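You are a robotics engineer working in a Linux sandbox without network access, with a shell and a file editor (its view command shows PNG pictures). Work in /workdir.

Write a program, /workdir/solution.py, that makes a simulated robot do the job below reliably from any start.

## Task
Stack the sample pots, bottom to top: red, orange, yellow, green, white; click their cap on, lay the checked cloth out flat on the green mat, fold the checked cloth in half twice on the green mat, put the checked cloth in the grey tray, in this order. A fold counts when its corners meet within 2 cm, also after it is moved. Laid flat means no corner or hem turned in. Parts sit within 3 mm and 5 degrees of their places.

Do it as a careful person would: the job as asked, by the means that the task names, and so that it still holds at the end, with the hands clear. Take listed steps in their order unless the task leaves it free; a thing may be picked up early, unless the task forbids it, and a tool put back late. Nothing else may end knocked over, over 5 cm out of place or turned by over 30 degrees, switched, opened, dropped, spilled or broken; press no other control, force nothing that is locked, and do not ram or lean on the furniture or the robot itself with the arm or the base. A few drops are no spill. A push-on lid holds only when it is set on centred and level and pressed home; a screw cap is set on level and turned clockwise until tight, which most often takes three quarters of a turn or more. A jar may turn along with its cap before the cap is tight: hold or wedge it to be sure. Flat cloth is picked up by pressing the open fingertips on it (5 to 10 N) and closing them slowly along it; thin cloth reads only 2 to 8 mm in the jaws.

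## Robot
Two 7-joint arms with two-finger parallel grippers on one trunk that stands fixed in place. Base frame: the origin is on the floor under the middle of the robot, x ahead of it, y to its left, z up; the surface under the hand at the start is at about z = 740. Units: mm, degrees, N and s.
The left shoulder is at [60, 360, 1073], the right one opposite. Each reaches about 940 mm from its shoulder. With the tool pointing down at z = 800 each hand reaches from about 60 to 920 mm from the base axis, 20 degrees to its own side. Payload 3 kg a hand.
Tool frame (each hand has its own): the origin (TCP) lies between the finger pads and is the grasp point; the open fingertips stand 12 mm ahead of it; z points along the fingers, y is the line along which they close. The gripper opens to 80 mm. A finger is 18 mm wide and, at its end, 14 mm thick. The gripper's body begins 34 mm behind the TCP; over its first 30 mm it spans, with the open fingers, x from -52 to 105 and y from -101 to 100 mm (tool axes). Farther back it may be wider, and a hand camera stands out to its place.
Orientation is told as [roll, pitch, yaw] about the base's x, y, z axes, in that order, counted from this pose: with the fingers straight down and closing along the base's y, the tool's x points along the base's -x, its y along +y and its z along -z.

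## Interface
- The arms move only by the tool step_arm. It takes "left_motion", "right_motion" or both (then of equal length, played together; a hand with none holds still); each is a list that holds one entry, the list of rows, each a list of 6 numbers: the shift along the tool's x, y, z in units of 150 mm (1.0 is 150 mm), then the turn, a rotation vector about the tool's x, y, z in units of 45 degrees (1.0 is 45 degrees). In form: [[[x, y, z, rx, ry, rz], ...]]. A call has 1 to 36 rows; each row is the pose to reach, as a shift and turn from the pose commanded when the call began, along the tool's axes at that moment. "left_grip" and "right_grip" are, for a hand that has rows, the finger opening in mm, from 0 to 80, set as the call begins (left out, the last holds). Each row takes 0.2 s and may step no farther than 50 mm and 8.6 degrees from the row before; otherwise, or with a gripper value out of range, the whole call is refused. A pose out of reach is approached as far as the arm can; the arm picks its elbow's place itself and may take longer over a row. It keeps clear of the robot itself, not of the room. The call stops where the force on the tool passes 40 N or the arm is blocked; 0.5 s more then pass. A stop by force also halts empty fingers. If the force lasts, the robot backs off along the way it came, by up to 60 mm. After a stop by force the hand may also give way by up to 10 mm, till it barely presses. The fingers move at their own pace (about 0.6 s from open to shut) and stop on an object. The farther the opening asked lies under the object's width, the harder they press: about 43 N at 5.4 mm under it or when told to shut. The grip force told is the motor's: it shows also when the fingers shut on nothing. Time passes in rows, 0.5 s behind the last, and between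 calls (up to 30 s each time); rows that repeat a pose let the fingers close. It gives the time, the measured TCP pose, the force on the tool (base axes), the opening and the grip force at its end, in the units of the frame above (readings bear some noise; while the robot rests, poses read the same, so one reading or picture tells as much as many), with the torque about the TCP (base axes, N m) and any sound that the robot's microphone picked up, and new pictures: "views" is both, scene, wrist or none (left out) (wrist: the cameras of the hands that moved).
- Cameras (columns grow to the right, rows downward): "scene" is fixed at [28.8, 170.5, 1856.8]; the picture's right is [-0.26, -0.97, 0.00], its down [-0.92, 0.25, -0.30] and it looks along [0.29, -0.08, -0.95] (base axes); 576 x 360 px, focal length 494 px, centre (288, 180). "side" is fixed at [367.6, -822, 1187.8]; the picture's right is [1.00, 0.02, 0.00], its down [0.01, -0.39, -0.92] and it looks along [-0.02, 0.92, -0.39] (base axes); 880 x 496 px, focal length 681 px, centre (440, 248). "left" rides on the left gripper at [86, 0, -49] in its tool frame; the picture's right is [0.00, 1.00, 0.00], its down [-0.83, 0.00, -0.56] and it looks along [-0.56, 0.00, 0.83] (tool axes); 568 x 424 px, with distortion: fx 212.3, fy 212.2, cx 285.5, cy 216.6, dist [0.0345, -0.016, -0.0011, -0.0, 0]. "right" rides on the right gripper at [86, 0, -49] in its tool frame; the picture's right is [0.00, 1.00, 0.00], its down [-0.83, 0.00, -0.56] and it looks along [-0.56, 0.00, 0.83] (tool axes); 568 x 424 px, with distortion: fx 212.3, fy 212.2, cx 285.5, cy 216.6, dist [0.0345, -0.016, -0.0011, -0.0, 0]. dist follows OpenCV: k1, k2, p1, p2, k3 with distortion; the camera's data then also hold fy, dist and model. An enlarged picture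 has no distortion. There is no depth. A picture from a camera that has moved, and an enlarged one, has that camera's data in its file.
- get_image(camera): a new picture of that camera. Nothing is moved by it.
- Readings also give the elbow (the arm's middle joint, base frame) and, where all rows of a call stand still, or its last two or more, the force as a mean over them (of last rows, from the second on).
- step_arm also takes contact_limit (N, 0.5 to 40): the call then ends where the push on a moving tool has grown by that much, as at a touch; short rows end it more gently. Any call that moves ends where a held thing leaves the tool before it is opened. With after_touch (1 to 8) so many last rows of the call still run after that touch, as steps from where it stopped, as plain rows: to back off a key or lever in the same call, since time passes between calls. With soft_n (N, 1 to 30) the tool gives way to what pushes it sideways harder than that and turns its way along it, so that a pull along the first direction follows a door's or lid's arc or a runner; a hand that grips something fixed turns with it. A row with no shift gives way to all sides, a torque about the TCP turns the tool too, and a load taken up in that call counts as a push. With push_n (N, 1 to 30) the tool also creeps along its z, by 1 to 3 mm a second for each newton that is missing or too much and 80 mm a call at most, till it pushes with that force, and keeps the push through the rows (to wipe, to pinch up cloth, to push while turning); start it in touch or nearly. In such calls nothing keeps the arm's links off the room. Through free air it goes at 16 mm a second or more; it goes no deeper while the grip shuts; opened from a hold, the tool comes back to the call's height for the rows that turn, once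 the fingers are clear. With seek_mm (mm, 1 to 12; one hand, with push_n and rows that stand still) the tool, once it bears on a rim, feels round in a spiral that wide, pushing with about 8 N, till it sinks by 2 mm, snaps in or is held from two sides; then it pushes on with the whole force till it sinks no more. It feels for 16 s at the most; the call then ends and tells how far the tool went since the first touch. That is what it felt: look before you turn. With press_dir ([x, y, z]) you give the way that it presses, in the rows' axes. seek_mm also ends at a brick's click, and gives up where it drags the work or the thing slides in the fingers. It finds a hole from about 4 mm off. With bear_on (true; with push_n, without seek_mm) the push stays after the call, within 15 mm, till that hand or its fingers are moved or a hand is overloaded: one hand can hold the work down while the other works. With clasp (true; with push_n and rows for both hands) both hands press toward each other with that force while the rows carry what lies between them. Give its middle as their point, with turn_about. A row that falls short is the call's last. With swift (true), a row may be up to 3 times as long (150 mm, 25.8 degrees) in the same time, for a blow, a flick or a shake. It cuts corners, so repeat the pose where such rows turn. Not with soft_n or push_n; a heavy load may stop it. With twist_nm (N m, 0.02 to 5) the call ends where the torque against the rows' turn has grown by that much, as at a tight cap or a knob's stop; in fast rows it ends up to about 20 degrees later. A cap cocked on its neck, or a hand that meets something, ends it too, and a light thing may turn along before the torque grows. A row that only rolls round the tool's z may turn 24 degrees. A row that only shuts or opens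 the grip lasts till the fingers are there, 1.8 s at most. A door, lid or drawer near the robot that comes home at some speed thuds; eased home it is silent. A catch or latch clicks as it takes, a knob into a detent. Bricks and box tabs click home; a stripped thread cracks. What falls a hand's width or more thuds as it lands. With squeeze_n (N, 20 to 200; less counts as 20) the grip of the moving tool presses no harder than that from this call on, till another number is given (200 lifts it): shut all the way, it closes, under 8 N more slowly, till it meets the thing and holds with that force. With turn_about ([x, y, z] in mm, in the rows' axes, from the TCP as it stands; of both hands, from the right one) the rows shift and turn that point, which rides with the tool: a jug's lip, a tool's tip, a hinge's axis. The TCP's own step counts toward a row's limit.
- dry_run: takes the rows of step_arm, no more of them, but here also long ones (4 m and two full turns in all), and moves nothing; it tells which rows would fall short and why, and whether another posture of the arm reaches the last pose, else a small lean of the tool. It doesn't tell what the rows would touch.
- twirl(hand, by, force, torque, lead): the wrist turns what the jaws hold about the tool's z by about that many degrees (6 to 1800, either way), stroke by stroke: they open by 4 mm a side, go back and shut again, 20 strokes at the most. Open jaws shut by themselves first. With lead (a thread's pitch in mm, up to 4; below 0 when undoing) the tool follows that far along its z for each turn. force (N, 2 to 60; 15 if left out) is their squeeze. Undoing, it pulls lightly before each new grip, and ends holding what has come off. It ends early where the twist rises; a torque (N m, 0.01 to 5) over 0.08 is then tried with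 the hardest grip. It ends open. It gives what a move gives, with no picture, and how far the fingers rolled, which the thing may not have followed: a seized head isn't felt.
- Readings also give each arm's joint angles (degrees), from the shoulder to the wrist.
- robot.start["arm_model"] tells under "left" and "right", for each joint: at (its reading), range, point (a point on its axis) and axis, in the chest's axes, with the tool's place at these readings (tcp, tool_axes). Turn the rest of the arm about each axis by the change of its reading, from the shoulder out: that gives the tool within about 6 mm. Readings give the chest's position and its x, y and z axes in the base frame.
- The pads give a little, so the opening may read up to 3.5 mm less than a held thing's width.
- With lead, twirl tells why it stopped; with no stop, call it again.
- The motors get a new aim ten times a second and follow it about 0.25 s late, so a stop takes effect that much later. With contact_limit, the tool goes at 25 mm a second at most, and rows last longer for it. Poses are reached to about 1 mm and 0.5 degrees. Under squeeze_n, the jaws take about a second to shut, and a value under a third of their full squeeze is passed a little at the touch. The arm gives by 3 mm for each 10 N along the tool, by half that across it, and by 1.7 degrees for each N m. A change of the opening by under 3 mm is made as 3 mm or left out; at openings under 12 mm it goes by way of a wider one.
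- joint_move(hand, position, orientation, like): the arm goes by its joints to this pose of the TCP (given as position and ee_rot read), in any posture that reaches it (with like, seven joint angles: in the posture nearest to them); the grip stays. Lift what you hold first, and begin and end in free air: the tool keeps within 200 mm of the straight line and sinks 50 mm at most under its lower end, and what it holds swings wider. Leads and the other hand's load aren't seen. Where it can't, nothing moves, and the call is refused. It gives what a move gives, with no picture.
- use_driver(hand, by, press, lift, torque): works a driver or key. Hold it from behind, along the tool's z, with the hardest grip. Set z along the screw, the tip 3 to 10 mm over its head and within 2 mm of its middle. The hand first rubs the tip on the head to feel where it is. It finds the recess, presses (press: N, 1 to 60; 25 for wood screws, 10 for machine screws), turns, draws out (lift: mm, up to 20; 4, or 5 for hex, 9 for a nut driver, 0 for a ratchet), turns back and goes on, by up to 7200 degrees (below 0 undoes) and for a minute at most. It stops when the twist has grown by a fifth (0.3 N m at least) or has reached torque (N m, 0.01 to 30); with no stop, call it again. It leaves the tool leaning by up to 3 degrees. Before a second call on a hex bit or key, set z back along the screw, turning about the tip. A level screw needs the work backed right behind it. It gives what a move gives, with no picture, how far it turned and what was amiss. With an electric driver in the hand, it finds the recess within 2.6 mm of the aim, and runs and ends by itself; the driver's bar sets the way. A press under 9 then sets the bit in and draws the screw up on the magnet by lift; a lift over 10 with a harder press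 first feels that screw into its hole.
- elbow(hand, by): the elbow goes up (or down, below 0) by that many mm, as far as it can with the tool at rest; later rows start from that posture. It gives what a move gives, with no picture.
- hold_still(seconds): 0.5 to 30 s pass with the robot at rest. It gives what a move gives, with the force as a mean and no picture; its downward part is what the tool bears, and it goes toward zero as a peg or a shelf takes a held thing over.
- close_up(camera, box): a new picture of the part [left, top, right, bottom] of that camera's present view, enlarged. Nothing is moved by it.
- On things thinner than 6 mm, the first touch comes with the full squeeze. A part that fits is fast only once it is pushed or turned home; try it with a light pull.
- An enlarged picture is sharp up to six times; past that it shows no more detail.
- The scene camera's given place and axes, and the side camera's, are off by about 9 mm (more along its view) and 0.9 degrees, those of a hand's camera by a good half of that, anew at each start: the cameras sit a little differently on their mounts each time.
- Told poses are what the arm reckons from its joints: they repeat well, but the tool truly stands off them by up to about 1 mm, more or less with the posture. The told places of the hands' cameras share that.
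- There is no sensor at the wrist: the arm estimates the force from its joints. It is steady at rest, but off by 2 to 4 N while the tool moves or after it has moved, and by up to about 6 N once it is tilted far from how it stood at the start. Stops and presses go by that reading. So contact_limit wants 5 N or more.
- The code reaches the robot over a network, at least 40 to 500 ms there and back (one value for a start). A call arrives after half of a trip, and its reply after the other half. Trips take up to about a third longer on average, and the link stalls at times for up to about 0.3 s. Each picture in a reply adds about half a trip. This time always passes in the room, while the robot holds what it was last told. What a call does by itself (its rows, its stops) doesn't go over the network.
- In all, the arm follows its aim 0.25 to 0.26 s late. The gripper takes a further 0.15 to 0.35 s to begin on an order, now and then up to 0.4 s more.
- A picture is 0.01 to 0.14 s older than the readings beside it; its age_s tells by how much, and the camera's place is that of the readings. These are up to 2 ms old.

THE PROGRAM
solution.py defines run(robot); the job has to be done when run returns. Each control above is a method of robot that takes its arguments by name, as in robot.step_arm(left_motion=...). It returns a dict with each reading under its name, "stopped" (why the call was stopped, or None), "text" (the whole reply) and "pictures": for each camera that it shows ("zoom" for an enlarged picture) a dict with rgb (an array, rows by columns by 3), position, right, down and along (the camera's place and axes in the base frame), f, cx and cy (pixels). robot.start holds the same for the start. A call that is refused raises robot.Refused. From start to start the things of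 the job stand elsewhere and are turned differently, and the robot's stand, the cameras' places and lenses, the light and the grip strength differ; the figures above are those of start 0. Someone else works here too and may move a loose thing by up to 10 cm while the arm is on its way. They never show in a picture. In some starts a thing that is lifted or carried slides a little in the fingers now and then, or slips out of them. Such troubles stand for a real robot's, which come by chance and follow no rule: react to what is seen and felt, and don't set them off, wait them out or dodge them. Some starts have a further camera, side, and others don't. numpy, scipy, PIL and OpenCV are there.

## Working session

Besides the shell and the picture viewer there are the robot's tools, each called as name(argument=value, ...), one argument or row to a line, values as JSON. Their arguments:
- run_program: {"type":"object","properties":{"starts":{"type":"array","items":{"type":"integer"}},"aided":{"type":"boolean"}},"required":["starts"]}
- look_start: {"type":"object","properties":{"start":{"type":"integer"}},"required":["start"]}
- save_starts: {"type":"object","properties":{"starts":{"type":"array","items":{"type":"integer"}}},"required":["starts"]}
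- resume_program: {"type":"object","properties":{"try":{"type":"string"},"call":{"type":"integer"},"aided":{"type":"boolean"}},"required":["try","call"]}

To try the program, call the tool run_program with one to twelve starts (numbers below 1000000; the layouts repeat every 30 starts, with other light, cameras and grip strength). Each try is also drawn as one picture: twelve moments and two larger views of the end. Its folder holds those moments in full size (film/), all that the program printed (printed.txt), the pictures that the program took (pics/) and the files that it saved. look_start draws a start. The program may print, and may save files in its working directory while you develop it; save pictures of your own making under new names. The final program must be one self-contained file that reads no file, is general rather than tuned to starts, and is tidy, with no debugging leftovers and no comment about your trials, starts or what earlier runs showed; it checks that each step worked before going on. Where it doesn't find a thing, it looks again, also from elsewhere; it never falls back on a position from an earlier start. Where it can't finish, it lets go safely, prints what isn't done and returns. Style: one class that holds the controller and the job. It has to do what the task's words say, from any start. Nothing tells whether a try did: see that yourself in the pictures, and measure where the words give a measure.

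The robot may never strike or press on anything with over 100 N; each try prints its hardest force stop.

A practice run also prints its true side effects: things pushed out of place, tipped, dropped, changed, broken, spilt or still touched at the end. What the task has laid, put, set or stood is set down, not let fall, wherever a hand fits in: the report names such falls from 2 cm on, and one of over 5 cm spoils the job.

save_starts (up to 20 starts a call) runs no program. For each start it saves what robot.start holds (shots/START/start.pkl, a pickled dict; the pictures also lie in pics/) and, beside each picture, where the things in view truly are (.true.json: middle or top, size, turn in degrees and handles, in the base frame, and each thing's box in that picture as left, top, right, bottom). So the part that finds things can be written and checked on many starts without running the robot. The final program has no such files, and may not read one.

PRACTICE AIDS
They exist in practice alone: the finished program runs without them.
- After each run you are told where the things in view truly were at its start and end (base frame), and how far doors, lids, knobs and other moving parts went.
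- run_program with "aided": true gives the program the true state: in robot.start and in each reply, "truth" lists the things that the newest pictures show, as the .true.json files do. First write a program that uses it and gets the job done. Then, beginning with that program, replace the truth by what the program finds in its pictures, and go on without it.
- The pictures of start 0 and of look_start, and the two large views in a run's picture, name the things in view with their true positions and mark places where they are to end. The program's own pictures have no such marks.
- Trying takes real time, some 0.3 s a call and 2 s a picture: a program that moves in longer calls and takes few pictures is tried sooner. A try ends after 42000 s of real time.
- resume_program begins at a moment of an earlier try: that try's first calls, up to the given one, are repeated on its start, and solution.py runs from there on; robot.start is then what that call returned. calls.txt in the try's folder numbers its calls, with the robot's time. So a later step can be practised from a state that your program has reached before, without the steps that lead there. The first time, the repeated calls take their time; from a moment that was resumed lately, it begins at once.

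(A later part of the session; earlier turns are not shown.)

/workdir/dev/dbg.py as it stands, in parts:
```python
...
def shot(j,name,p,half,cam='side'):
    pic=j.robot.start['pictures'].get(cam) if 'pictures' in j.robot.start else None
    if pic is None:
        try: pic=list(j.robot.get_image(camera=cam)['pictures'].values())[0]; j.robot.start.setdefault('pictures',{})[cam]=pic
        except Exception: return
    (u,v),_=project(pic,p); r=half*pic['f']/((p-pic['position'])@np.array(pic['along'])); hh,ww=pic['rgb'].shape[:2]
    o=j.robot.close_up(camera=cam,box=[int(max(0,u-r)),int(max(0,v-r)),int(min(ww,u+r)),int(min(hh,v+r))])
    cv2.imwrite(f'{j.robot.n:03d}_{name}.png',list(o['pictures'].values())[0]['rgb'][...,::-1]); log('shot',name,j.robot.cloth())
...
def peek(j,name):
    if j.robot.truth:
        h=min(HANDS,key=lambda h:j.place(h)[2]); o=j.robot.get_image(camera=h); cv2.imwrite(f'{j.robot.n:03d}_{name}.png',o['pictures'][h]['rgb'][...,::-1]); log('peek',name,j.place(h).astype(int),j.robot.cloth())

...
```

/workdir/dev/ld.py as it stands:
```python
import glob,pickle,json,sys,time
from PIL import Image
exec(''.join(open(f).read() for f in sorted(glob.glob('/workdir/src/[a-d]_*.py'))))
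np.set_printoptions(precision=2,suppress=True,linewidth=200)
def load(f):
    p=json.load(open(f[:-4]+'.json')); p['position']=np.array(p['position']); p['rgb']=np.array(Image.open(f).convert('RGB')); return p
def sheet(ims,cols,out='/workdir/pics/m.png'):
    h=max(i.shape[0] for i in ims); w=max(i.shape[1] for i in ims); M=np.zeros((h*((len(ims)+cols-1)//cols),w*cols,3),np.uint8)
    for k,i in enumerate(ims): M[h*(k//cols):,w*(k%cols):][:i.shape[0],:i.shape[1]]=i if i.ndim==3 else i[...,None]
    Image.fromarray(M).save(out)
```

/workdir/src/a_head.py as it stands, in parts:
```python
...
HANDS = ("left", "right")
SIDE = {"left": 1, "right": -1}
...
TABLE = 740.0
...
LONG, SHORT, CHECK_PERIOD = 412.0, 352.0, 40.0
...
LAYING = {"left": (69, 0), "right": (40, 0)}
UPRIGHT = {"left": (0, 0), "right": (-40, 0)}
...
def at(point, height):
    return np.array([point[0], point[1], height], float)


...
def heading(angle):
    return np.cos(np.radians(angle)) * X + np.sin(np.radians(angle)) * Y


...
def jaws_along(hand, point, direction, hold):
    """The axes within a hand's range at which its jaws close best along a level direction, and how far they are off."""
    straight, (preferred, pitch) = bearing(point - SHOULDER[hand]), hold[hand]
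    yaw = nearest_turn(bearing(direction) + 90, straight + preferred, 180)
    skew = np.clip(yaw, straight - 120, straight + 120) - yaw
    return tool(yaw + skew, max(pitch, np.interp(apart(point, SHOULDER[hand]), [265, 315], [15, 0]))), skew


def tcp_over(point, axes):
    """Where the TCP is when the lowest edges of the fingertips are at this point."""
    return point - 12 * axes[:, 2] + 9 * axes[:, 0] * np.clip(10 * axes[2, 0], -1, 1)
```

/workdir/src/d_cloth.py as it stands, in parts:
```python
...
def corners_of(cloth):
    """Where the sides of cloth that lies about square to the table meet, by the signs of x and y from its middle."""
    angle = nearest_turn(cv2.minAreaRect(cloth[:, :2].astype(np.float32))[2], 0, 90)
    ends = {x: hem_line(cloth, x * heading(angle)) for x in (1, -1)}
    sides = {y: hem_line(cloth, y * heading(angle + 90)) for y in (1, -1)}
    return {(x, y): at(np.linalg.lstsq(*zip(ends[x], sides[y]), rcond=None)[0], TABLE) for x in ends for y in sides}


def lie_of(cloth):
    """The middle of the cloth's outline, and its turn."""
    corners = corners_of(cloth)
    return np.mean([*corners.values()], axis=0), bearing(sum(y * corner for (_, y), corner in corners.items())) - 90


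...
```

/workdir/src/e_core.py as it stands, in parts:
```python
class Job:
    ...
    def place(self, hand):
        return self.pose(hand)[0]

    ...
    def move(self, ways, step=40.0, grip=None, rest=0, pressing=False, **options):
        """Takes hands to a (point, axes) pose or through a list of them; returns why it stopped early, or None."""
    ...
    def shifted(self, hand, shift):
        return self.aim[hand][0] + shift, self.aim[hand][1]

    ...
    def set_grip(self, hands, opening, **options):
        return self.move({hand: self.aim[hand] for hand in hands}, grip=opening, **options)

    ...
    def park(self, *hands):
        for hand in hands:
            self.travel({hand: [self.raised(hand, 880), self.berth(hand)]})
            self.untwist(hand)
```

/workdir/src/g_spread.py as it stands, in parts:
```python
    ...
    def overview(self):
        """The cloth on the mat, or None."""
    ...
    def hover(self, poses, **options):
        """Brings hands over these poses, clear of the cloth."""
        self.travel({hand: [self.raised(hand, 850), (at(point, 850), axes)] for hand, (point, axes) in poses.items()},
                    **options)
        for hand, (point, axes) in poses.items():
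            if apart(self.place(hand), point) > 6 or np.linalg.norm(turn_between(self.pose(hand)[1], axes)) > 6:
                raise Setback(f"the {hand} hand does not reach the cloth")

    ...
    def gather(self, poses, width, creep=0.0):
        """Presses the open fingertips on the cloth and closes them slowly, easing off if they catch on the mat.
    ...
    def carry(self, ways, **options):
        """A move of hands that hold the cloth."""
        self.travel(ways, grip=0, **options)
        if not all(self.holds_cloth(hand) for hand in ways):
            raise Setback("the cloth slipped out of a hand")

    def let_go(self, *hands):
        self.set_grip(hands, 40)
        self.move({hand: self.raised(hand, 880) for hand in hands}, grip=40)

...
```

```bash
cd /workdir && cat src/h_fold.py
```

```text
    # Folding and putting away

    def turn_over(self, goals, way, hold, flap, height):
        """Carries the held flaps in an arch along this way towards their (point, outward) goals on the opposite edge.

        Returns the goals as they are seen from close by.
        """
        ways = {}
        for hand, (end, end_axes) in self.short_of(goals, hold, flap, height).items():
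            start, axes = self.place(hand), self.aim[hand][1]
            crown = (start + end) / 2 + 0.43 * apart(start, end) * Z
            ways[hand] = [(start + 20 * way + 40 * Z, axes), (crown, axes @ turn(turn_between(axes, end_axes) / 2)),
                          (end - 50 * way + 50 * Z, end_axes)]
        self.carry(ways, step=22)
        return {hand: (point + self.edge_shift(hand, point - 35 * (outward - (outward @ way) * way), -way), outward)
                for hand, (point, outward) in goals.items()}

    def fold_lengthwise(self, cloth):
        self.phases = {signs: check_phases(self.view, *corner_frame(cloth, *signs)) for signs in corners_of(cloth)}
        left, right = (corners_of(cloth)[-1, y] for y in (1, -1))
        way = np.cross(Z, unit(left - right))
        goals = hem_corners((left + right) / 2 + 3 * Y, way, min(apart(left, right), LONG) - 3)
        self.pinch(far_tips(cloth), LAYING)
        self.unroll(self.turn_over(goals, way, LAYING, BITE - 3, 5), LAYING, BITE - 3, 5)
        self.folds, self.thin_pinches = 1, 0

    def fold_across(self, cloth):
        """Takes both layers by their right end, and draws them on until the top layer's checks are in their place."""
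        corners = corners_of(cloth)
        edge, goal = (corners[-1, y] + 85 * unit(corners[1, y] - corners[-1, y]) for y in (-1, 1))
        way = unit(goal - edge)
        self.pinch({"left": (edge, way)}, UPRIGHT, 44, roll=4, creep=0.55)
        if self.opening("left") < 4.3 and self.thin_pinches < 3:
            self.thin_pinches += 1
            return self.unroll({"left": (edge, -way)}, UPRIGHT, 40, 8)
        goals = self.turn_over({"left": (goal - 7 * X, way)}, way, UPRIGHT, 35, 10)
        goal, sides, flap = goals["left"][0], np.array([np.cross(way, Z), -way]), 55
        self.travel({"right": (goal + [50, -370, 300], tool(0, 20))})
        for _ in range(4):
            self.carry(self.short_of(goals, UPRIGHT, flap, 10), step=12)
            by_bend = 33 - 2 * self.edge_shift("right", goal - 220 * way, way) @ way
            phases = check_phases(self.picture("right"), goal + [-78, 2 * CHECK_PERIOD] @ sides + 10 * Z, sides)
            missing = check_shift(phases, self.phases[-1, -1], by_bend)[1]
            flap -= np.clip(missing, 0, flap - 14)
            if missing < 4:
                break
        self.unroll(goals, UPRIGHT, flap, 10)
        self.folds = 2

    def corners_meet(self, cloth, slack):
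        """Whether the corners of the top layer are as good as at those of the folded cloth's outline."""
        origins = {(-1, 1): (1, 1), (-1, -1): (1, -1)} if self.folds == 1 else {(-1, 1): (-1, -1)}
        frames = {origin: corner_frame(cloth, *signs) for signs, origin in origins.items()}
        return all(shortfall(self.view, corner + 6 * self.folds * Z, sides, self.phases[origin]) < slack
                   for origin, (corner, sides) in frames.items())

    def put_in_tray(self, cloth):
        """Takes the cloth where both folds meet, so that no layer can slide, and trails it over the rim."""
        self.park("left")
        self.locate_tray()
        corners = corners_of(cloth)
        inward = unit(corners[-1, 1] - corners[1, -1])
        self.pinch({"right": (corners[1, -1], inward)}, LAYING, 60, roll=2.5, creep=0.6)
        middle, angle, _ = self.tray
        end = at(middle - 70 * heading(angle + 131), TABLE + TRAY_FLOOR + 20)

        def over_tray(*stations):
            return [(end + before * heading(angle + 134) + height * Z, tool(angle + 42)) for before, height in stations]

        lift = [self.shifted("right", 15 * inward + 50 * Z), self.shifted("right", 80 * Z)]
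        self.carry({"right": lift + over_tray((220, 72))}, step=15)
        self.overview()
        self.carry({"right": over_tray((100, 72), (45, 50), (0, 0))}, step=8)
        self.set_grip(["right"], 16)
        self.move({"right": over_tray((0, 10), (-26, 12), (-26, 0), (-26, 0), (-20, 120))}, step=6, grip=16)

    def cloth_in_tray(self):
        """The cloth if it lies in the tray or over its rim, else None."""
        floor = at(self.tray[0], TABLE + TRAY_FLOOR)
        for _ in self.survey(floor - self.mat, floor - self.mat + [-40, 60, 0]):
            cloth = self.see_cloth("right", floor)
            if cloth is not None and outside(cloth, *self.tray).min() < -40:
                return dyed_part(self.view, cloth)
        return None

    def take_from_tray(self, cloth):
        inner = cloth[outside(cloth, *self.tray) < outside(cloth, *self.tray).min() + 30].mean(0)
        spot = self.tray[0] + np.clip(inner - self.tray[0], -55, 55)
        point = tcp_over(at(spot, TABLE + TRAY_FLOOR), tool())
        self.hover({"right": (point, tool())}, grip=70, squeeze_n=200)
        self.gather({"right": (point, tool(), Y)}, 70)
        self.carry({"right": self.raised("right", 1180)}, step=20)
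        self.put_down()
        self.park("right")

    def check_tray(self):
        """Tells whether the cloth lies folded in the tray; if it is there but not so, it goes back on the mat."""
        self.put_down()
        self.park("left")
        cloth = self.cloth_in_tray()
        if cloth is None:
            raise Setback("the cloth was not found")
        if self.folds == 2 and self.lies_stowed(cloth):
            return True
        self.folds = 0
        self.take_from_tray(cloth)
        return False

    def lies_stowed(self, cloth):
        return (measures(cloth, (190, 160), (232, 205), 0.5) and self.corners_meet(cloth, 18)
                and outside(cloth, *self.tray).max() < 10)

    def place_for_next_step(self):
        """Where the cloth's middle should be for the next fold or for the way into the tray, and how closely."""
        if self.folds == 0:
            return at((self.far_hem - SHORT / 2, self.lane), TABLE), 25
        if self.folds == 1:
            return at((455, self.lane), TABLE), 35
        return at((self.tray[0][0] - 170, max(self.tray[0][1] + 272, self.mat[1] - 168)), TABLE), 14

    def tend_cloth(self):
        """Looks at the cloth and does the next thing that it needs; tells whether it then lies folded in the tray."""
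        cloth = self.overview()
        if cloth is None or np.median(outside(cloth, *self.tray)) < 0:
            return self.check_tray()
        while self.folds and not measures(cloth, *FOLDED[self.folds]):
            self.folds -= 1
        if self.holds_cloth("right") or not (self.folds or lies_flat(cloth)):
            self.spread(cloth)
            return False
        corners, (middle, angle), (goal, slack) = corners_of(cloth), lie_of(cloth), self.place_for_next_step()
        if apart(middle, goal) > slack or abs(angle) > 6 or outside(cloth, self.mat, 0, MAT).max() > 0:
            self.drag(cloth, goal)
        elif self.folds and not self.smoothings:
            self.smoothings = 1
            for y in (-1, 1)[self.folds - 1:]:
                self.smooth(corners[-1, y], unit(y * Y - X), 2 + 6 * self.folds)
        elif self.folds == 0:
            self.fold_lengthwise(cloth)
        elif not self.corners_meet(cloth, 14):
            self.folds = 0
        elif self.folds == 1:
            self.fold_across(cloth)
        else:
            self.put_in_tray(cloth)
            return self.check_tray()
        return False

    def fold_cloth(self):
        for _ in range(STEPS):
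            try:
                if self.tend_cloth():
                    return
            except Setback:
                self.clear_hands()
        raise GiveUp("the cloth did not come to lie as it should")

    # The whole job

    def clear_hands(self):
        self.put_down()
        for hand in HANDS[::-1]:
            self.move({hand: self.berth(hand)})
            self.untwist(hand)

    def run(self):
        to_do = ["stacking and capping the pots", "laying out and folding the cloth, and putting it in the tray"]
        try:
            self.get_bearings()
            for step in (self.stack_pots, self.fold_cloth):
                step()
                self.clear_hands()
                del to_do[0]
        except (GiveUp, Setback, self.robot.Refused) as reason:
            print(f"Stopped, because {reason}. Not done: {'; '.join(to_do)}.")
            self.clear_hands()
```

```bash
cd /workdir && cat src/c_pots.py src/f_pots.py; cat dev/dbg.py dev/mk.sh dev/r_var.py; ls dev; ls runs | tail -30
```

```text
# Pots and cap

def looks_of(picture, top):
    """How red and how blue the rim round a top is, and 1 if its middle is black, else 0."""
    round_it = np.array([heading(angle) for angle in range(0, 360, 6)])
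    middle, rim, beside = np.log(colours_at(picture, top + np.array([12, 24.3, 34])[:, None, None] * round_it)[0] + 6.0)
    red, _, blue = np.median(rim - rim[:, [1]], axis=0)
    return np.array([red, blue, np.median(middle.max(1)) < np.percentile(beside[:, 1], 70) - 0.15])


def find_rims(picture, middle, reach):
    """The round tops of a pot's size on the level of the middle, the clearest first."""
    grid = level_grid(middle, np.add(reach, POT_RADIUS + 4))
    rgb, seen = colours_at(picture, grid)
    offset = np.arange(-30, 31)[None, :] + 1j * np.arange(-30, 31)[:, None]
    ring = np.exp(2j * np.angle(offset) - (np.abs(offset) - POT_RADIUS) ** 2)
    match = match_edges(edge_field(rgb, 0.8, 0.03) * seen, ring)
    peaks = (match > 0.62) & (match == ndimage.maximum_filter(match, 61))
    return list(grid[peaks][np.argsort(-match[peaks])])


def find_parts(picture, middle, reach):
    """The top and the looks of each pot, and of the cap, that stands on the level of the middle."""
    for height in (POT_HEIGHT, CAP_HEIGHT):
        for top in find_rims(picture, middle + height * Z, reach):
            looks = looks_of(picture, top)
            if looks[2] == (height == CAP_HEIGHT):
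                yield top, looks


def name_parts(parts, names):
    """Gives these names to the parts whose looks suit them best when all are taken together."""
    if not parts:
        return {}
    misfit = np.array([[np.linalg.norm(looks - PARTS[name]) for _, looks in parts] for name in names])
    return {names[row]: parts[col][0] for row, col in zip(*optimize.linear_sum_assignment(np.minimum(misfit, 0.5) ** 2))
            if misfit[row, col] < 0.5}


def fit_rim(picture, name, top, reach):
    """The shift of a top, within this reach, at which the visible edges of its rim fit the picture best."""
    out = np.array([heading(angle) for angle in range(0, 360, 8)])
    facing = (out @ (picture["position"] - top) > POT_RADIUS)[:, None]
    if name == "cap":
        points = POT_RADIUS * out - np.where(facing, 11, 3) * Z
    else:
        points = np.r_[POT_RADIUS * out - 8 * facing * Z, 22.5 * out - 6 * ~facing * Z]
    points = top + np.stack([points, points + 0.01 * np.cross(Z, points)])
    field = edge_field(picture["rgb"], 1.2, 0.02)
    scale = picture["f"] / np.linalg.norm(picture["position"] - top)
    best, spans = np.zeros(3), np.array(reach, float)
    for _ in range(6):
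        smooth = ndimage.gaussian_filter(field, max(1.0, scale * spans[0] / 8))
        steps = np.meshgrid(*(np.linspace(-span, span, 7) if span else [0] for span in spans))
        tries = best + np.stack(steps, -1).reshape(-1, 3)
        pixels = project(picture, points[:, None] + tries[:, None])[0]
        found = ndimage.map_coordinates(smooth, [pixels[0, ..., 1], pixels[0, ..., 0]], order=1)
        clearness = -(found * np.exp(-2j * np.angle((pixels[1] - pixels[0]) @ [1, 1j]))).real.mean(1)
        best, spans = tries[clearness.argmax()], spans / 2
    return best


    # The pots

    def survey(self, *offsets):
        """Brings the right hand's camera over one place after the other, given from the mat, and yields them."""
        for offset in offsets:
            middle = self.mat + at(offset, 0)
            self.travel({"right": [self.raised("right", 990), (middle + [60, -20, 300], tool(0, 28))]}, grip=80)
            self.untwist("right")
            yield middle

    def locate_tray(self):
        for middle in self.survey((100, -420), (30, -380), (130, -330)):
            self.tray = find_tray(self.picture("right"), middle)
            if self.tray:
                return
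        raise GiveUp("the grey tray was not found")

    def locate_parts(self, names):
        """The tops of the parts that are still loose; the first of the names has to be among them."""
        parts = []
        for middle in self.survey((-80, -400), (100, -440), (-100, -200), (-160, -470), (240, -470)):
            for top, looks in find_parts(self.picture("right", [130, 20, 440, 250]), middle, (200, 260)):
                known = [other for other, _ in parts] + self.stack[:1]
                if all(np.linalg.norm((top - other)[:2]) > 45 for other in known):
                    parts.append((top + TRAY_FLOOR * Z * (outside(top, *self.tray) < 0), looks))
            tops = name_parts(parts, names)
            if len(tops) == len(names):
                return tops
        raise Setback("not all loose pots were found")

    def room_round(self, points, tops):
        """How far these points are from the tray's rim and from the pots with these tops."""
        return min([np.abs(outside(points, *self.tray) + 3).min() - 3]
                   + [np.linalg.norm((points - top)[..., :2], axis=-1).min() - POT_RADIUS for top in tops])

    def sight(self, name, top, axes, grip=None):
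        """Measures a top from close by, always from the same place beside it so that errors cancel.

        Returns its place on the expected level, and how much higher it seems to be.
        """
        self.travel({"right": (top - 50 * axes[:, 0] + 70 * Z, axes)}, grip=grip)
        picture = self.picture("right", [175, 60, 395, 225])
        rims = find_rims(picture, top, (12, 12))
        if not rims or np.linalg.norm(rims[0] - top) > 12:
            raise Setback(f"the {name} part is not where it was")
        return (rims[0] + fit_rim(picture, name, rims[0], (3, 3, 0)), fit_rim(picture, name, rims[0], (4, 4, 8))[2])

    def holds_part(self):
        return abs(self.opening("right") - 2 * POT_RADIUS + 1) < 3

    def take_part(self, name, top, axes):
        """Grips a part by its rim and lifts it clear of the others; returns where the TCP is from its top."""
        self.travel({"right": [(top + 45 * Z, axes), (top + 18 * Z, axes)]}, step=25, grip=64, squeeze_n=50)
        self.travel({"right": (top + (1.0 if name == "cap" else -8.0) * Z, axes)}, step=4, contact_limit=8)
        hold = self.place("right") - top
        self.set_grip(["right"], 0, rest=3)
        if not self.holds_part():
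            raise Setback(f"the {name} part is not in the jaws")
        self.travel({"right": self.shifted("right", 52 * Z)}, step=15)
        return hold - (hold @ axes[:, 1]) * axes[:, 1]

    def lower_part(self, seat, axes):
        """Lowers the held part until it bears; returns how far above its seat the TCP then is."""
        self.travel({"right": [(at(seat, self.aim["right"][0][2]), axes), (seat + 18 * Z, axes)]}, step=20)
        aim = at(self.aim["right"][0] + seat - self.place("right"), seat[2])
        stopped = self.move({"right": [(aim + 12 * Z, axes), (aim - 8 * Z, axes)]}, step=1.5, contact_limit=6)
        if not stopped or not self.holds_part():
            raise Setback("the part did not come to bear")
        return self.place("right")[2] - seat[2]

    def release_part(self):
        for _ in range(3):
            if not self.set_grip(["right"], 66, rest=2):
                break
        self.move({"right": self.shifted("right", 50 * Z)}, step=20, grip=66)

    def carry_part(self, point, axes):
        """Carries the held part level and low, and changes its height only beside the stack."""
        here = self.aim["right"][0]
        beside = max(here, point, key=lambda end: end[0]) - 110 * X
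        self.travel({"right": [(at(beside, here[2]), axes), (at(beside, point[2]), axes), (point, axes)]}, step=30)

    def set_aside(self):
        """Sets a part that is still held down in the tray, and frees the hand."""
        if self.holds_part():
            floor, axes = at(self.tray[0], TABLE + TRAY_FLOOR), self.aim["right"][1]
            with suppress(Setback):
                self.travel({"right": self.shifted("right", 30 * Z)}, step=15)
                self.carry_part(floor + 80 * Z, axes)
                self.move({"right": (floor + 10 * Z, axes)}, step=2, contact_limit=6)
        self.release_part()

    def click_cap(self, top, axes):
        """Presses on the cap with the shut fingertips, here and there, until it is heard to snap in."""
        presses = [(26, top), (35, top)] + [(35, top + 10 * heading(angle)) for angle in (180, 0, 90, 270)]
        while "snap" not in self.heard and "click" not in self.heard:
            if not presses:
                return False
            force, spot = presses.pop(0)
            self.set_grip(["right"], 0)
            self.travel({"right": (tcp_over(spot + 6 * Z, axes), axes)}, step=15)
            self.move({"right": self.shifted("right", -35 * Z)}, step=1.2, contact_limit=force)
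            self.move({"right": self.shifted("right", 15 * Z)}, step=8)
        return True

    def add_part(self, names):
        """Puts the first of the loose parts on the stack, which is built behind the tray, out of the cloth's way."""
        name, stack_axes = names[0], tool(-50)
        height = CAP_HEIGHT if name == "cap" else POT_HEIGHT
        others = self.locate_parts(names)
        home = others.pop(name)
        fingers = np.array([(x, y, 0) for x in (-9, 9) for y in (-50, -33, 33, 50)])
        home_axes = max((tool(yaw) for yaw in sorted(range(-75, 91, 15), key=abs)),
                        key=lambda axes: min(10, self.room_round(home + fingers @ axes.T, others.values())))
        home = self.sight(name, home, home_axes)[0]
        if self.stack:
            goal = self.stack[-1] + (height - NESTING) * Z
        else:
            sites = [self.mat + [x, y, POT_HEIGHT] for y in (-510, -400) for x in (255, 280)]
            goal = max(sites, key=lambda site: min(55, self.room_round(site, others.values())))
        hold = self.take_part(name, home, home_axes)
        self.carry_part(goal + 45 * Z, stack_axes)
        if self.stack:
            self.stack.append(self.sight("topmost", self.stack.pop(), stack_axes)[0])
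            goal = at(self.stack[-1] + np.clip(self.stack[0] - self.stack[-1], -0.3, 0.3), goal[2])
        self.heard = ""
        if self.lower_part(goal + hold, stack_axes) > (4.5 if name == "cap" else 2.5) and self.stack:
            raise Setback(f"the {name} part did not sink into its seat")
        self.release_part()
        slack = 2.5 if name != "cap" else 6 * self.click_cap(goal, stack_axes)
        top, rise = self.sight(name, goal, stack_axes, grip=66)
        if self.stack and (np.linalg.norm(top - goal) >= slack or abs(rise) > slack + 1.5):
            self.take_part(name, top, stack_axes)
            raise Setback(f"the {name} part does not sit right")
        self.stack.append(top)

    def stack_pots(self):
        self.locate_tray()
        for _ in range(3 * len(PARTS)):
            try:
                self.add_part(list(PARTS)[len(self.stack):])
            except Setback:
                self.set_aside()
            if len(self.stack) == len(PARTS):
                return
        raise GiveUp(f"the {list(PARTS)[len(self.stack)]} part could not be stacked")


# ---- development only
import builtins, pickle, time, re, traceback, sys
np.set_printoptions(precision=1,suppress=True,linewidth=200)
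def log(*a):
    with open('log.txt','a') as f: builtins.print(*a,file=f)
class Spy:
    def __init__(s,r):
        s.r=r; s.start=r.start; s.Refused=r.Refused; s.truth={}; s.n=0; s.t=0; s.note(r.start)
    def note(s,o):
        for t in o.get('truth') or []: s.truth[t['name']+('_top' if 'top' in t else '')]=t
    def cloth(s):
        t=s.truth.get('checked cloth')
        if not t: return ''
        c=np.array(t['own_corners']); d=sorted(int(np.linalg.norm(c[i]-c[k])) for i in range(4) for k in range(i))
        return f"{c.astype(int).tolist()} {t['lies_open']} top{t['top_z']:.0f} d{d}"
    def __getattr__(s,name):
        def f(**k):
            o=getattr(s.r,name)(**k); s.n+=1; s.note(o)
            fr=sys._getframe(1); names=[]
            while fr and len(names)<2:
                if fr.f_code.co_name not in('move','travel','set_grip','<dictcomp>','<listcomp>','w'): names.append(fr.f_code.co_name)
                fr=fr.f_back
            if 'left_position' in o and name!='dry_run':
                s.t=o['time_s']
                hs=[h for h in HANDS if h+'_motion' in k or k.get('hand')==h]
                ex=[l for l in o['text'].split('\n') if not l.startswith(('left_','right_','time_s','chest','left joints','right joints'))]
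                ex=re.sub(r'the force on the tool changed by as much.*|; the commanded pose is now the measured one|\(the readings are from after the stop\)|approached as far as the arm can|stops so far[^N]*N','',' '.join(ex))
                log(f"#{s.n} {o['time_s']} {'<'.join(names)}",*[f"{h[0]}{np.array(o[h+'_position'])} {np.array(o[h+'_ee_rot'])} F{o[h+'_force'][2]} o{o[h+"_opening"]} g{o[h+"_gripper_force"]:.0f} j3={o[h+'_joint angles'][2]:.0f}" for h in hs],ex)
            return o
        return f
def keep(job,name,obj):
    pickle.dump((obj,dict(job.robot.truth),job.mat,{h:job.pose(h) for h in HANDS}),open(f'{job.robot.n:03d}_{name}.pkl','wb'))
_picture=Job.picture
def picture(self,hand,box=None):
    p=_picture(self,hand,box); self.first=getattr(self,"first",None) or p; keep(self,sys._getframe(1).f_code.co_name,p); return p
Job.picture=picture
def shot(j,name,p,half,cam='side'):
    pic=j.robot.start['pictures'].get(cam) if 'pictures' in j.robot.start else None
    if pic is None:
        try: pic=list(j.robot.get_image(camera=cam)['pictures'].values())[0]; j.robot.start.setdefault('pictures',{})[cam]=pic
        except Exception: return
    (u,v),_=project(pic,p); r=half*pic['f']/((p-pic['position'])@np.array(pic['along'])); hh,ww=pic['rgb'].shape[:2]
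    o=j.robot.close_up(camera=cam,box=[int(max(0,u-r)),int(max(0,v-r)),int(min(ww,u+r)),int(min(hh,v+r))])
    cv2.imwrite(f'{j.robot.n:03d}_{name}.png',list(o['pictures'].values())[0]['rgb'][...,::-1]); log('shot',name,j.robot.cloth())
def jaws(j,name,h,box=(225,190,345,290)):
    o=j.robot.close_up(camera=h,box=list(box)); cv2.imwrite(f'{j.robot.n:03d}_{name}.png',o['pictures']['zoom']['rgb'][...,::-1])
def peek(j,name):
    if j.robot.truth:
        h=min(HANDS,key=lambda h:j.place(h)[2]); o=j.robot.get_image(camera=h); cv2.imwrite(f'{j.robot.n:03d}_{name}.png',o['pictures'][h]['rgb'][...,::-1]); log('peek',name,j.place(h).astype(int),j.robot.cloth())

def spy_on(name,before=None,after=None):
    f=getattr(Job,name)
    def w(self,*a,**k):
        if before: before(self,*a,**k)
        r=f(self,*a,**k)
        if after: after(self,r,*a,**k)
        return r
    setattr(Job,name,w)
def tell(j,cloth,tag='cloth'):
    if cloth is None: log(tag,0,'none',j.robot.cloth())
    else: log(tag, round(len(cloth)/LONG/SHORT,3), sides_of(cloth).T.ravel().astype(int), round(len(cloth)/sides_of(cloth).mean(0).prod(),3), [int(d[0]) for d in dents_of(cloth)[:3]], j.robot.cloth())
for n in 'take_two_corners fling_by_corners smooth drag fold_lengthwise fold_across put_in_tray take_from_tray fold_cloth'.split():
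    spy_on(n,lambda j,*a,n=n,**k:log('DO',n))
spy_on('lay_by_hem',lambda j,hem,way=-1:log('DO','lay' if way<0 else 'flip'))
spy_on('see_cloth',after=lambda j,r,*a:tell(j,r))
spy_on('cloth_in_tray',after=lambda j,r:tell(j,r,'intray'))
spy_on('stretch',after=lambda j,r,*a:log('span',r))
spy_on('edge_shift',after=lambda j,r,h,e,i:log('edge',h,round(r@i,1)))
spy_on('lower_part',after=lambda j,r,*a:log('short',round(r,1)))
spy_on('sight',after=lambda j,r,n,top,a,**k:log('sight',n,r[0]-top,round(r[1],1)))
spy_on('click_cap',after=lambda j,r,*a:log('click',r))
spy_on('check_tray',after=lambda j,r:log('DONE' if r else 'REDO',j.robot.t))
spy_on('get_bearings',after=lambda j,r:log('STATE',f"j.mat=np.array({j.mat.round(2).tolist()}); j.mount={{h:np.array(v) for h,v in { {h:v.round(3).tolist() for h,v in j.mount.items()} }.items()}}"))
spy_on('locate_tray',after=lambda j,r:log('STATE',f"j.tray=(np.array({j.tray[0].round(1).tolist()}),{j.tray[1]},TRAY)"))
LIMIT=1e9
def overdue(j):
    if j.robot.t>LIMIT: raise GiveUp('practice time is over')
spy_on('tend_cloth',overdue)
Setback.__init__=lambda s,m:(log('SETBACK',m),Exception.__init__(s,m))[1]
GiveUp.__init__=lambda s,m:(log('GIVEUP',m),Exception.__init__(s,m))[1]
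spy_on('overview',after=lambda j,r:r is not None and j.folds==2 and j.holds_cloth('right') and log('trail',apart(r,j.place('right')).max().round(1),j.place('right')))
_cs=check_shift
def check_shift(p,r,about=0):
    o=_cs(p,r,about)
    if sys._getframe(1).f_code.co_name=='fold_across': log('held',o,round(about,1))
    return o
_sf=shortfall
def shortfall(*a):
    o=_sf(*a); log('shortfall',round(o,1)); return o
# usage: sh dev/mk.sh <<EOF  (run function on stdin)
cd /workdir; cat src/[a-y]_*.py dev/dbg.py - > solution.py; python3 -m py_compile solution.py && rm -rf __pycache__
def run(robot):
    global LIMIT; LIMIT=1200
    Job(Spy(robot)).run()
L
ap.py
base0.py
bc.py
cc.py
cl0.py
cz.py
dbg.py
dn.py
ev.py
ev.sh
fd.py
fl.py
g2.py
h0.txt
h61.txt
h62.txt
h77.txt
h8.txt
hd.sh
j2.py
jw.py
last.sh
ld.py
lg.sh
mk.sh
mont.py
op.py
p1.py
ph.py
pin.py
put.py
pv.py
r_all.py
r_cloth.py
r_h.py
r_p.py
r_pots.py
r_q.py
r_spread.py
r_t.py
r_var.py
res.py
rows.py
sp.py
sub.py
t1.py
t2.py
t3.py
t4.py
t5.py
t6.py
t7.py
t8.py
t9.py
tops.py
trial.py
tv.py
v0.py
which.py
z.py
061_start120
061_start121
061_start122
061_start127
062_start123
062_start124
062_start125
062_start126
062_start128
062_start129
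062_start130
062_start131
062_start132
062_start133
062_start134
062_start135
063_start123
063_start124
064_start125
064_start126
064_start129
064_start130
064_start131
064_start132
064_start133
064_start134
064_start135
064_start136
064_start137
064_start138
```

```bash
cd /workdir && cat dev/ev.py; cat dev/pv.py; cat dev/sub.py; python dev/ev.py runs/064_* 2>&1 | cut -c1-900
```

```text
import sys,re
short=dict(take_two_corners='cast',fling_by_corners='fl',smooth='s',drag='dr',fold_lengthwise='FOLD1',fold_across='FOLD2',put_in_tray='PUT',take_from_tray='FETCH',fold_cloth='|')
for d in sys.argv[1:]:
    out=[]; n=''; last=''
    for l in open(d+'/log.txt'):
        l=l.rstrip()
        if l.startswith('#'):
            n=l.split()[0]; f=l.split()[2].split('<')[0]
            for k,t in ((r'limit at (\d+)','F'),('left the tool','LEFT'),('blocked','BLK'),('meet','MEET'),('thud','THUD')):
                m=re.search(k,l)
                if m and not(t=='LEFT' and f=='gather'): out.append(f'{n}{f}:{t}{m.group(1) if m.groups() else ""}')
        elif l.startswith('shortfall'): out.append('sf%d'%float(l.split()[1]))
        elif l.startswith('span'): out.append('sp%d'%float(l.split()[1]))
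        elif l.startswith('DO '):
            k=l.split()[1]; out.append(short.get(k,k)+(n if k not in('smooth','drag','fling_by_corners') else ''))
        elif l.startswith('cloth'):
            m=re.search(r'\]\] ([\d.]+).* d(\[.*\])',l)
            if m:
                D=eval(m.group(2)); ex=f' m{D[5]}' if D[5]<70 else f' m{D[0]},{D[1]}' if D[1]<50 and D[2]>350 else ''
                out.append(f'({int(100*float(m.group(1)))}{ex})')
            else: out.append(f'({int(100*float(l.split()[1]))})')
        elif re.match('SETBACK|DONE|REDO|GIVE',l): out.append(n+l[:50].replace('SETBACK','!'))
    print(d[5:],' '.join(out))
exec(open('/workdir/dev/ld.py').read())
# usage: pv.py width cols run_start:n:n  raw pictures taken from call n on (-1: last)
w,cols=int(sys.argv[1]),int(sys.argv[2]); ims=[]
for a in sys.argv[3:]:
  d,*ns=a.split(':'); num=lambda f:int(f.split('/')[-1].split('_')[0])
  fs=sorted(glob.glob('runs/'+d.replace('_','_start')+'/*.pkl'),key=num)
  for n in map(int,ns):
    f=([f for f in fs if num(f)>=n>=0]+fs[-1:])[0]
    im=pickle.load(open(f,'rb'))[0]['rgb']; s=min(w/im.shape[1],.8*w/im.shape[0]); im=cv2.resize(im,None,fx=s,fy=s,interpolation=cv2.INTER_AREA)
    cv2.putText(im,f'{d[4:]}#{num(f)}',(2,12),0,.45,(255,255,0)); ims.append(im)
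sheet(ims,cols)
def sub(f,a,b):
    f='/workdir/src/'+f.removesuffix('.py')+'.py'; s=open(f).read(); assert a in s,(f,a); open(f,'w').write(s.replace(a,b))
def between(f,a,b,new):
    f='/workdir/src/'+f.removesuffix('.py')+'.py'; s=open(f).read(); i=s.index(a); k=s.index(b,i) if b else len(s); open(f,'w').write(s[:i]+new+s[k:])
064_start125 |#129 (18) fl cast#135 (41) (33) (35) sp410 (37) fl sp463 (57) fl cast#209 (39) (38) sp442 (61) dr (60) fl cast#269 (43) sp483 (47) fl sp364 (79) lay#331 sp369 (98) s s (98) s s (99) flip#383 sp369 (99) s (99) dr (99) FOLD1#425 (51 m6,18) dr (50 m6,18) s s (50 m7,17) sf17 (50 m7,17) fl cast#478 (34) sp454 (66) lay#519 sp368 (90) lay#550 sp369 (98) s s #586GIVEUP practice time is over
064_start126 #23! the red part is not where it was |#135 (18) fl cast#141 (40) (59) (49) sp363 (74) fl sp441 (44) fl sp369 (51) fl cast#249 (35) sp462 (57) fl sp437 (45) fl cast#313 (36) (30) (42) (31) sp405 (46) fl sp268 (75) fl sp396 (56) lay#415 sp369 (99) s s (99) s (99) flip#463 sp369 (97) s s (99) s (99) flip#513 sp369 (99) s (99) dr (98) FOLD1#555 (51 m12,20) dr (50 m12,21) s s #600GIVEUP practice time is over
064_start129 #28take_part:LEFT #28! stopped in row 4 (right hand): the held th #54carry_part:LEFT #54! stopped in row 14 (right hand): the held t #66take_part:LEFT #66! stopped in row 4 (right hand): the held th |#163 (19) fl cast#169 (42) sp484 (41) fl sp378 (78) dr (80) dr (80) lay#252 sp370 (99) s s s s (100) s s s (100) flip#317 sp368 (100) dr (100) FOLD1#352 (50 m8,13) dr (50 m9,12) s s (50 m8,12) sf2 sf4 FOLD2#398 (26 m21) dr (26 m21) s (26 m12) sf7 PUT#446 (20 m14) (26 m14) sf13 #480DONE 889.1
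064_start130 #117! the cap part did not sink into its seat |#150 (19) fl cast#156 (35) (48) (54) sp480 (63) fl sp419 (66) lay#231 sp370 (100) s (100) s (100) flip#276 sp370 (100) s (100) dr (98) FOLD1#318 (51 m8,11) dr (50 m8,12) s s (51 m10,12) sf8 sf10 FOLD2#363 (50 m7,10) fl cast#393 (31) (37) sp392 (24) fl sp392 (34) fl sp455 (25) fl cast#487 (35) (33) sp361 (37) fl sp427 (28) fl #567carry:F50 #567! stopped in row 1 (left hand): the force on #575GIVEUP practice time is over
064_start131 |#128 (18) fl cast#134 (46) sp481 (53) fl sp385 (86) lay#196 sp369 (100) s (100) s (100) flip#240 sp369 (88) lay#271 sp368 (99) FOLD1#297 (50 m11,18) dr (49 m10,18) s s (49 m10,18) sf4 sf3 FOLD2#343 (49 m10,31) dr (49 m10,25) s s (49 m10,19) sf4 sf4 FOLD2#386 (49 m10,17) dr (50 m10,19) s s (50 m10,18) sf4 sf3 FOLD2#430 (49 m11,18) dr (50 m12,19) s s (50 m12,18) sf4 sf6 FOLD2#474 (26 m29) dr (26 m29) s (26 m26) sf18 (26 m26) fl cast#531 (15) #547! no second corner came to lie open (13 m54) fl cast#563 (19) #578! no second corner came to lie open (16) fl cast#594 (44) (31) (50) sp483 #642GIVEUP practice time is over
064_start132 #56! the yellow part is not where it was |#135 (18) fl cast#141 (24) (26) (30) sp402 (52) fl sp345 (64) fl sp481 (43) fl sp305 (51) fl cast#271 (56) (40) sp481 (46) fl sp313 (72) fl sp480 (44) fl sp374 (65) fl cast#384 (41) (47) (53) sp333 (69) fl sp449 (42) fl sp342 (48) fl cast#479 (36) (31) sp480 (59) fl sp319 (87) fl sp366 (78) fl sp350 (70) fl cast#593 (37) sp482 #629GIVEUP practice time is over
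064_start133 |#129 (24) fl cast#135 #143gather:F60 #145gather:F49 (51) sp480 (52) fl sp382 (90) fl sp301 (82) fl sp360 (52) fl cast#241 (56) sp480 (53) fl sp379 (88) lay#305 sp369 (98) s s (98) s (98) flip#355 sp369 (100) s s (100) dr (100) FOLD1#402 (51 m2,23) s s (51 m2,20) sf6 sf8 FOLD2#440 #464! the cloth's edge is not where it was (28 m30) fl cast#476 (39) sp443 (67) lay#518 sp369 (98) s s s (99) s (99) flip#571 sp368 (98) s s (98) dr (97) FOLD1#618 (52 m7,42) fl cast#650 (31) (30) sp407 #692GIVEUP practice time is over
064_start134 |#129 (19) fl cast#135 (42) sp482 (47) fl sp381 (82) dr (85) lay#207 sp369 (95) lay#238 sp368 (97) fl cast#269 (47) (41) (59) sp481 (51) fl sp380 (94) lay#345 sp368 (98) s (98) s (100) flip#389 sp368 (99) dr (97) FOLD1#424 (51 m8,15) dr (50 m8,15) s s (50 m7,13) sf8 sf7 FOLD2#469 (50 m13,17) s s (50 m13,19) sf8 sf15 (50 m13,19) fl cast#513 (34) sp373 (44 m12,16) fl sp412 #571GIVEUP practice time is over
064_start135 |#130 (18) fl cast#136 (41) sp479 (61) fl sp331 (88) fl sp386 (81) fl sp340 (76) fl cast#244 (45) sp478 (53) fl sp340 (80) fl sp306 (67) fl cast#330 (54) sp388 (92) lay#371 sp368 (99) FOLD1#398 (50 m7,13) s s (50 m6,13) sf6 sf2 FOLD2#437 (49 m10,13) fl cast#467 (30) (39) sp388 (30 m23,44) fl sp440 (53) fl sp436 (31) fl cast#560 (44) (41) (40) (42) sp380 #615GIVEUP practice time is over
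064_start136 |#129 (19) fl cast#135 (39) sp480 (52) fl sp373 (73) lay#199 sp369 (99) s (99) s (99) flip#244 sp367 (100) s (100) dr (98) FOLD1#287 (52 m10,14) s s (52 m10,14) sf8 sf7 FOLD2#325 #349! the cloth's edge is not where it was (28 m33) fl cast#360 (36) sp382 (44) fl sp424 (63) dr (57) fl cast#436 (42) (40) sp482 (51) fl sp382 (88) lay#506 sp370 (99) s (99) FOLD1#540 (50 m10,22) s s (50 m10,19) sf9 sf14 (50 m10,19) fl cast#587 (33) (44) sp402 (55) fl sp266 (72) fl sp413 (77) dr #684GIVEUP practice time is over
064_start137 #62carry_part:LEFT #62! stopped in row 5 (right hand): the held th #89take_part:LEFT #89! stopped in row 4 (right hand): the held th #100carry_part:LEFT #100! stopped in row 4 (right hand): the held th #115! the green part did not sink into its seat #135! the green part did not sink into its seat #155! the green part did not sink into its seat #175! the green part did not sink into its seat #196! the green part did not sink into its seat #216! the green part did not sink into its seat #236! the green part did not sink into its seat #250! the green part is not in the jaws #268! the green part did not sink into its seat #288! the green part did not sink into its seat #303take_part:LEFT #303! stopped in row 4 (right hand): the held th #314! not all loose pots were found #317GIVEUP the green part could not be stacked
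064_start138 #79carry_part:LEFT #79! stopped in row 11 (right hand): the held t #90! not all loose pots were found #102! not all loose pots were found #115! not all loose pots were found #127! not all loose pots were found #139! not all loose pots were found #151! not all loose pots were found #163! not all loose pots were found #175! not all loose pots were found #187! not all loose pots were found #199! not all loose pots were found #211! not all loose pots were found #223! not all loose pots were found #235! not all loose pots were found #247! not all loose pots were found #250GIVEUP the green part could not be stacked
```

```bash
cd /workdir && for s in 131 136 130 135 129; do echo $s $(ls runs/064_start$s | grep -v pkl | tr '\n' ' ') $(ls runs/064_start$s/pics | head -5| tr '\n' ' '); grep STATE runs/064_start$s/log.txt | head -2; grep -B3 "DO fold_lengthwise" runs/064_start$s/log.txt | head -4| cut -c1-220; done; cat dev/r_h.py dev/r_cloth.py dev/hd.sh; nproc
```

```text
131 calls.txt film film.png log.txt pics printed.txt solution.py 000_left.json 000_left.png 000_right.json 000_right.png 000_scene.json
STATE j.mat=np.array([497.33, 393.94, 740.0]); j.mount={h:np.array(v) for h,v in {'left': [-2.162, -0.388, -1.571, 0.875, -0.683, -0.071], 'right': [6.266, -1.315, 5.526, -0.14, 0.289, 0.093]}.items()}
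STATE j.tray=(np.array([573.3, -46.1, 770.0]),0,TRAY)
#296 593.5 park<unroll r[ 478.3  -87.  1049.2] [ 0.2  0.  -0.1] F-0.9 o40.2 g0 j3=29 
#297 599.0 overview<tend_cloth l[ 559.9  394.3 1129.6] [ 0.4 24.   0.3] F0.8 o39.9 g0 j3=-13 
cloth 1.02 [416 415 356 358] 0.995 [11, 8, 4] [[302, 135, 741], [644, 152, 741], [656, 547, 751], [311, 543, 753]] 0.99 top753 d[342, 345, 395, 408, 513, 543]
DO fold_lengthwise
136 calls.txt film film.png log.txt pics printed.txt solution.py 000_left.json 000_left.png 000_right.json 000_right.png 000_scene.json
STATE j.mat=np.array([494.15, 293.01, 740.0]); j.mount={h:np.array(v) for h,v in {'left': [7.809, -0.592, -4.719, -0.003, 0.257, -0.212], 'right': [-0.473, -6.524, -0.144, 0.374, -0.028, -0.078]}.items()}
STATE j.tray=(np.array([574.1, -147.0, 770.0]),0,TRAY)
#286 496.7 drag<tend_cloth l[583.  261.3 754.7] [0.  8.  0.1] F3.0 o69.9 g0 j3=-2 
#287 499.6 overview<tend_cloth l[ 556.2  293.2 1129.3] [-0.2 24.1  0. ] F-0.7 o69.9 g0 j3=-4 
cloth 1.012 [420 409 355 353] 0.999 [6, 5, 3] [[339, 67, 746], [691, 60, 741], [691, 467, 749], [344, 469, 749]] 0.98 top750 d[347, 352, 402, 407, 532, 536]
DO fold_lengthwise
130 calls.txt film film.png log.txt pics printed.txt solution.py 000_left.json 000_left.png 000_right.json 000_right.png 000_scene.json
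STATE j.mat=np.array([495.93, 192.91, 740.0]); j.mount={h:np.array(v) for h,v in {'left': [1.711, 0.819, -0.444, -0.439, 0.279, 0.345], 'right': [-0.627, 3.562, -1.331, -0.686, 0.037, -0.057]}.items()}
STATE j.tray=(np.array([573.9, -245.1, 770.0]),0,TRAY)
#317 684.6 drag<tend_cloth l[582.2 229.2 754.8] [0.  8.2 0.3] F3.5 o69.5 g0 j3=0 
#318 687.7 overview<tend_cloth l[ 556.3  193.6 1129.4] [-0.3 23.8 -0.1] F-0.9 o69.5 g0 j3=2 
cloth 1.021 [420 411 358 356] 0.995 [8, 6, 5] [[339, 43, 746], [689, 38, 741], [690, 450, 748], [349, 435, 760]] 0.98 top760 d[341, 350, 392, 412, 523, 537]
DO fold_lengthwise
135 calls.txt film film.png log.txt pics printed.txt solution.py 000_left.json 000_left.png 000_right.json 000_right.png 000_scene.json
STATE j.mat=np.array([496.91, 193.32, 740.0]); j.mount={h:np.array(v) for h,v in {'left': [-4.375, 2.031, 2.822, -0.487, 0.321, -0.744], 'right': [1.519, 5.407, 6.014, -0.142, 0.355, 0.03]}.items()}
STATE j.tray=(np.array([572.9, -244.7, 770.0]),0,TRAY)
#397 803.4 park<unroll r[ 476.4 -286.3 1049.7] [ 0.2 -0.2 -0.1] F-0.4 o40.3 g0 j3=18 
#398 807.8 overview<tend_cloth l[ 558.6  191.4 1130.9] [-0.1 24.1 -0.1] F0.6 o40.3 g0 j3=-3 
cloth 1.025 [420 417 353 359] 0.996 [10, 7, 5] [[334, 41, 743], [684, 50, 758], [694, 441, 743], [347, 445, 748]] 0.99 top758 d[347, 350, 391, 404, 519, 538]
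DO fold_lengthwise
129 calls.txt film film.png log.txt pics printed.txt solution.py 000_left.json 000_left.png 000_right.json 000_right.png 000_scene.json
STATE j.mat=np.array([496.28, 343.27, 740.0]); j.mount={h:np.array(v) for h,v in {'left': [-1.106, 0.942, 4.22, 0.11, 0.309, 0.396], 'right': [1.065, 1.227, 12.868, -0.11, -0.143, -0.345]}.items()}
STATE j.tray=(np.array([572.3, -94.7, 770.0]),0,TRAY)
#351 644.0 drag<tend_cloth l[567.7 270.2 755.3] [0.  8.1 0.1] F2.0 o69.8 g0 j3=-6 
#352 646.9 overview<tend_cloth l[ 558.4  343.7 1129.8] [-0.3 24.1 -0.4] F-1.6 o69.8 g0 j3=-12 
cloth 1.031 [423 412 356 359] 0.999 [9, 6, 3] [[332, 90, 752], [676, 90, 748], [679, 494, 752], [332, 486, 749]] 1.0 top752 d[344, 347, 396, 404, 524, 532]
DO fold_lengthwise
    self=j; j.tray=(np.array([573,j.mat[1]-439,770.]),0,TRAY); cloth=j.see_cloth('left')
    middle, angle, _ = self.tray
    corners = corners_of(cloth)
    edge, opposite = (corners[-1, y] + j.share*(corners[1, y] - corners[-1, y]) for y in (1, -1))
    inward = unit(opposite - edge)
    self.travel({"right": (self.mat+[-20,-760,310], tool())})
    self.pinch({"left": (edge, inward)}, self.bite, roll=self.roll, pitch=0, gap=self.gap)
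    hang = apart(edge, opposite) - self.bite
    here, axes = self.aim["left"]
    self.carry({"left": [(here + hang * ((1 - np.cos(a)) * inward + np.sin(a) * Z), axes) for a in np.radians([25, 50, 75])]}, step=15)
    peek(self, 'up')
    self.carry({"left": self.shifted("left", 60 * Z + 30 * inward)}, step=15)
    shot(j,'hang',j.place('left')-80*Z,160)
    back = heading(angle + 90)
    foot = at(middle - (apart(edge, opposite) / 2 + j.lead) * back + (j.share-0.5)*183*heading(angle), TABLE + TRAY_FLOOR + 20)
    self.carry({"left": (at(foot, self.aim['left'][0][2]), tool(angle))}, step=20)
    shot(j,'over',j.place('left')-80*Z,160)
    arc=[(foot + j.lead*np.cos(a)*back + hang * (np.cos(a) * back + np.sin(a) * Z), tool(angle)) for a in np.radians([85, 70, 50, 25, 0])]
    self.carry({"left": arc[:3]}, step=12)
    shot(j,'half',j.tray[0]+30*Z,160)
    self.carry({"left": arc[3:]}, step=12)
    peek(self, 'in')
    self.set_grip(["left"], 60)
    self.move({"left": self.raised("left", 880)}, step=15)
    peek(j,'off'); j.park('left'); shot(j,'end',j.tray[0],130)
def run(robot):
    global LIMIT; LIMIT=450
    Job.stack_pots=Job.locate_tray
    Job(Spy(robot)).run()
# usage: hd.sh run_dir : the first lines of run() for resuming it
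echo 'def run(robot):'; echo '    j=Job(Spy(robot))'; grep STATE $1/log.txt | head -2 | sed 's/STATE/   /'
2
```

```bash
cd /workdir && cp -r src src_064 && for s in 131 136 130 135 129; do echo $s $(ls runs/064_start$s/pics | grep side); done
cat > dev/lab_e.py <<'EOF'
def efold(self, cloth, two, W=40, inset=16, bias=0, extra=30, low=10, look=True):
    j=self
    corners = corners_of(cloth)
    middle, angle = lie_of(cloth)
    if two:
        way = heading(angle)
        spots = {hand: (corners[1, SIDE[hand]] + corners[-1, SIDE[hand]]) / 2 - SIDE[hand] * inset * heading(angle + 90) for hand in HANDS}
        half, hold = SHORT / 2, LAYING
        goal = at((470, self.lane), TABLE)
    else:
        way = heading(angle - 90)
        spots = {"left": middle}
        half, hold = LONG / 2, UPRIGHT
        goal = at((self.tray[0][0] - 150, max(self.tray[0][1] + 272, self.mat[1] - 168)), TABLE)
    axes = {hand: jaws_along(hand, spot, way, hold)[0] for hand, spot in spots.items()}
    poses = {hand: (tcp_over(spot + bias * way, axes[hand]), axes[hand]) for hand, spot in spots.items()}
    self.hover(poses, grip=W, squeeze_n=200)
    self.gather({h: (*p, way) for h, p in poses.items()}, W)
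    peek(j, 'pinched')
    hang = half - W / 2
    def st(*stations):
        return {hand: [(point + goal - middle + (half - W / 2 - back) * way + height * Z, ax) for back, height in stations] for hand, (point, ax) in poses.items()}
    self.carry({hand: (point + (hang + 30) * Z, ax) for hand, (point, ax) in poses.items()}, step=20)
    self.carry(st((hang + extra + 30, hang + 30)), step=20, rest=3)
    if look: shot(j, 'hang', np.mean([j.place(h) for h in poses], 0) - 90 * Z, 200)
    self.carry(st((hang + extra + 15, hang - 5), (hang + extra - 25, hang - 20), (extra, 22), (0, low)), step=15)
    if look: shot(j, 'low', goal, 200)
    self.set_grip(poses, 15)
    self.move({hand: [self.shifted(hand, a * way + r * Z) for a, r in ((10, 0), (16, 4), (30, 4), (30, 20))] for hand in poses}, step=5, grip=15)
    self.let_go(*poses)
    self.park("right")
EOF
(cat dev/lab_e.py; sh dev/hd.sh runs/064_start136; cat <<'EOF'
    efold(j,j.overview(),True)
    efold(j,j.overview(),False,W=50)
    j.overview()
EOF
) | sh dev/mk.sh
```

```text
131 000_side.json 000_side.png
136 000_side.json 000_side.png
130 000_side.json 000_side.png
135 000_side.json 000_side.png
129 000_side.json 000_side.png
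```

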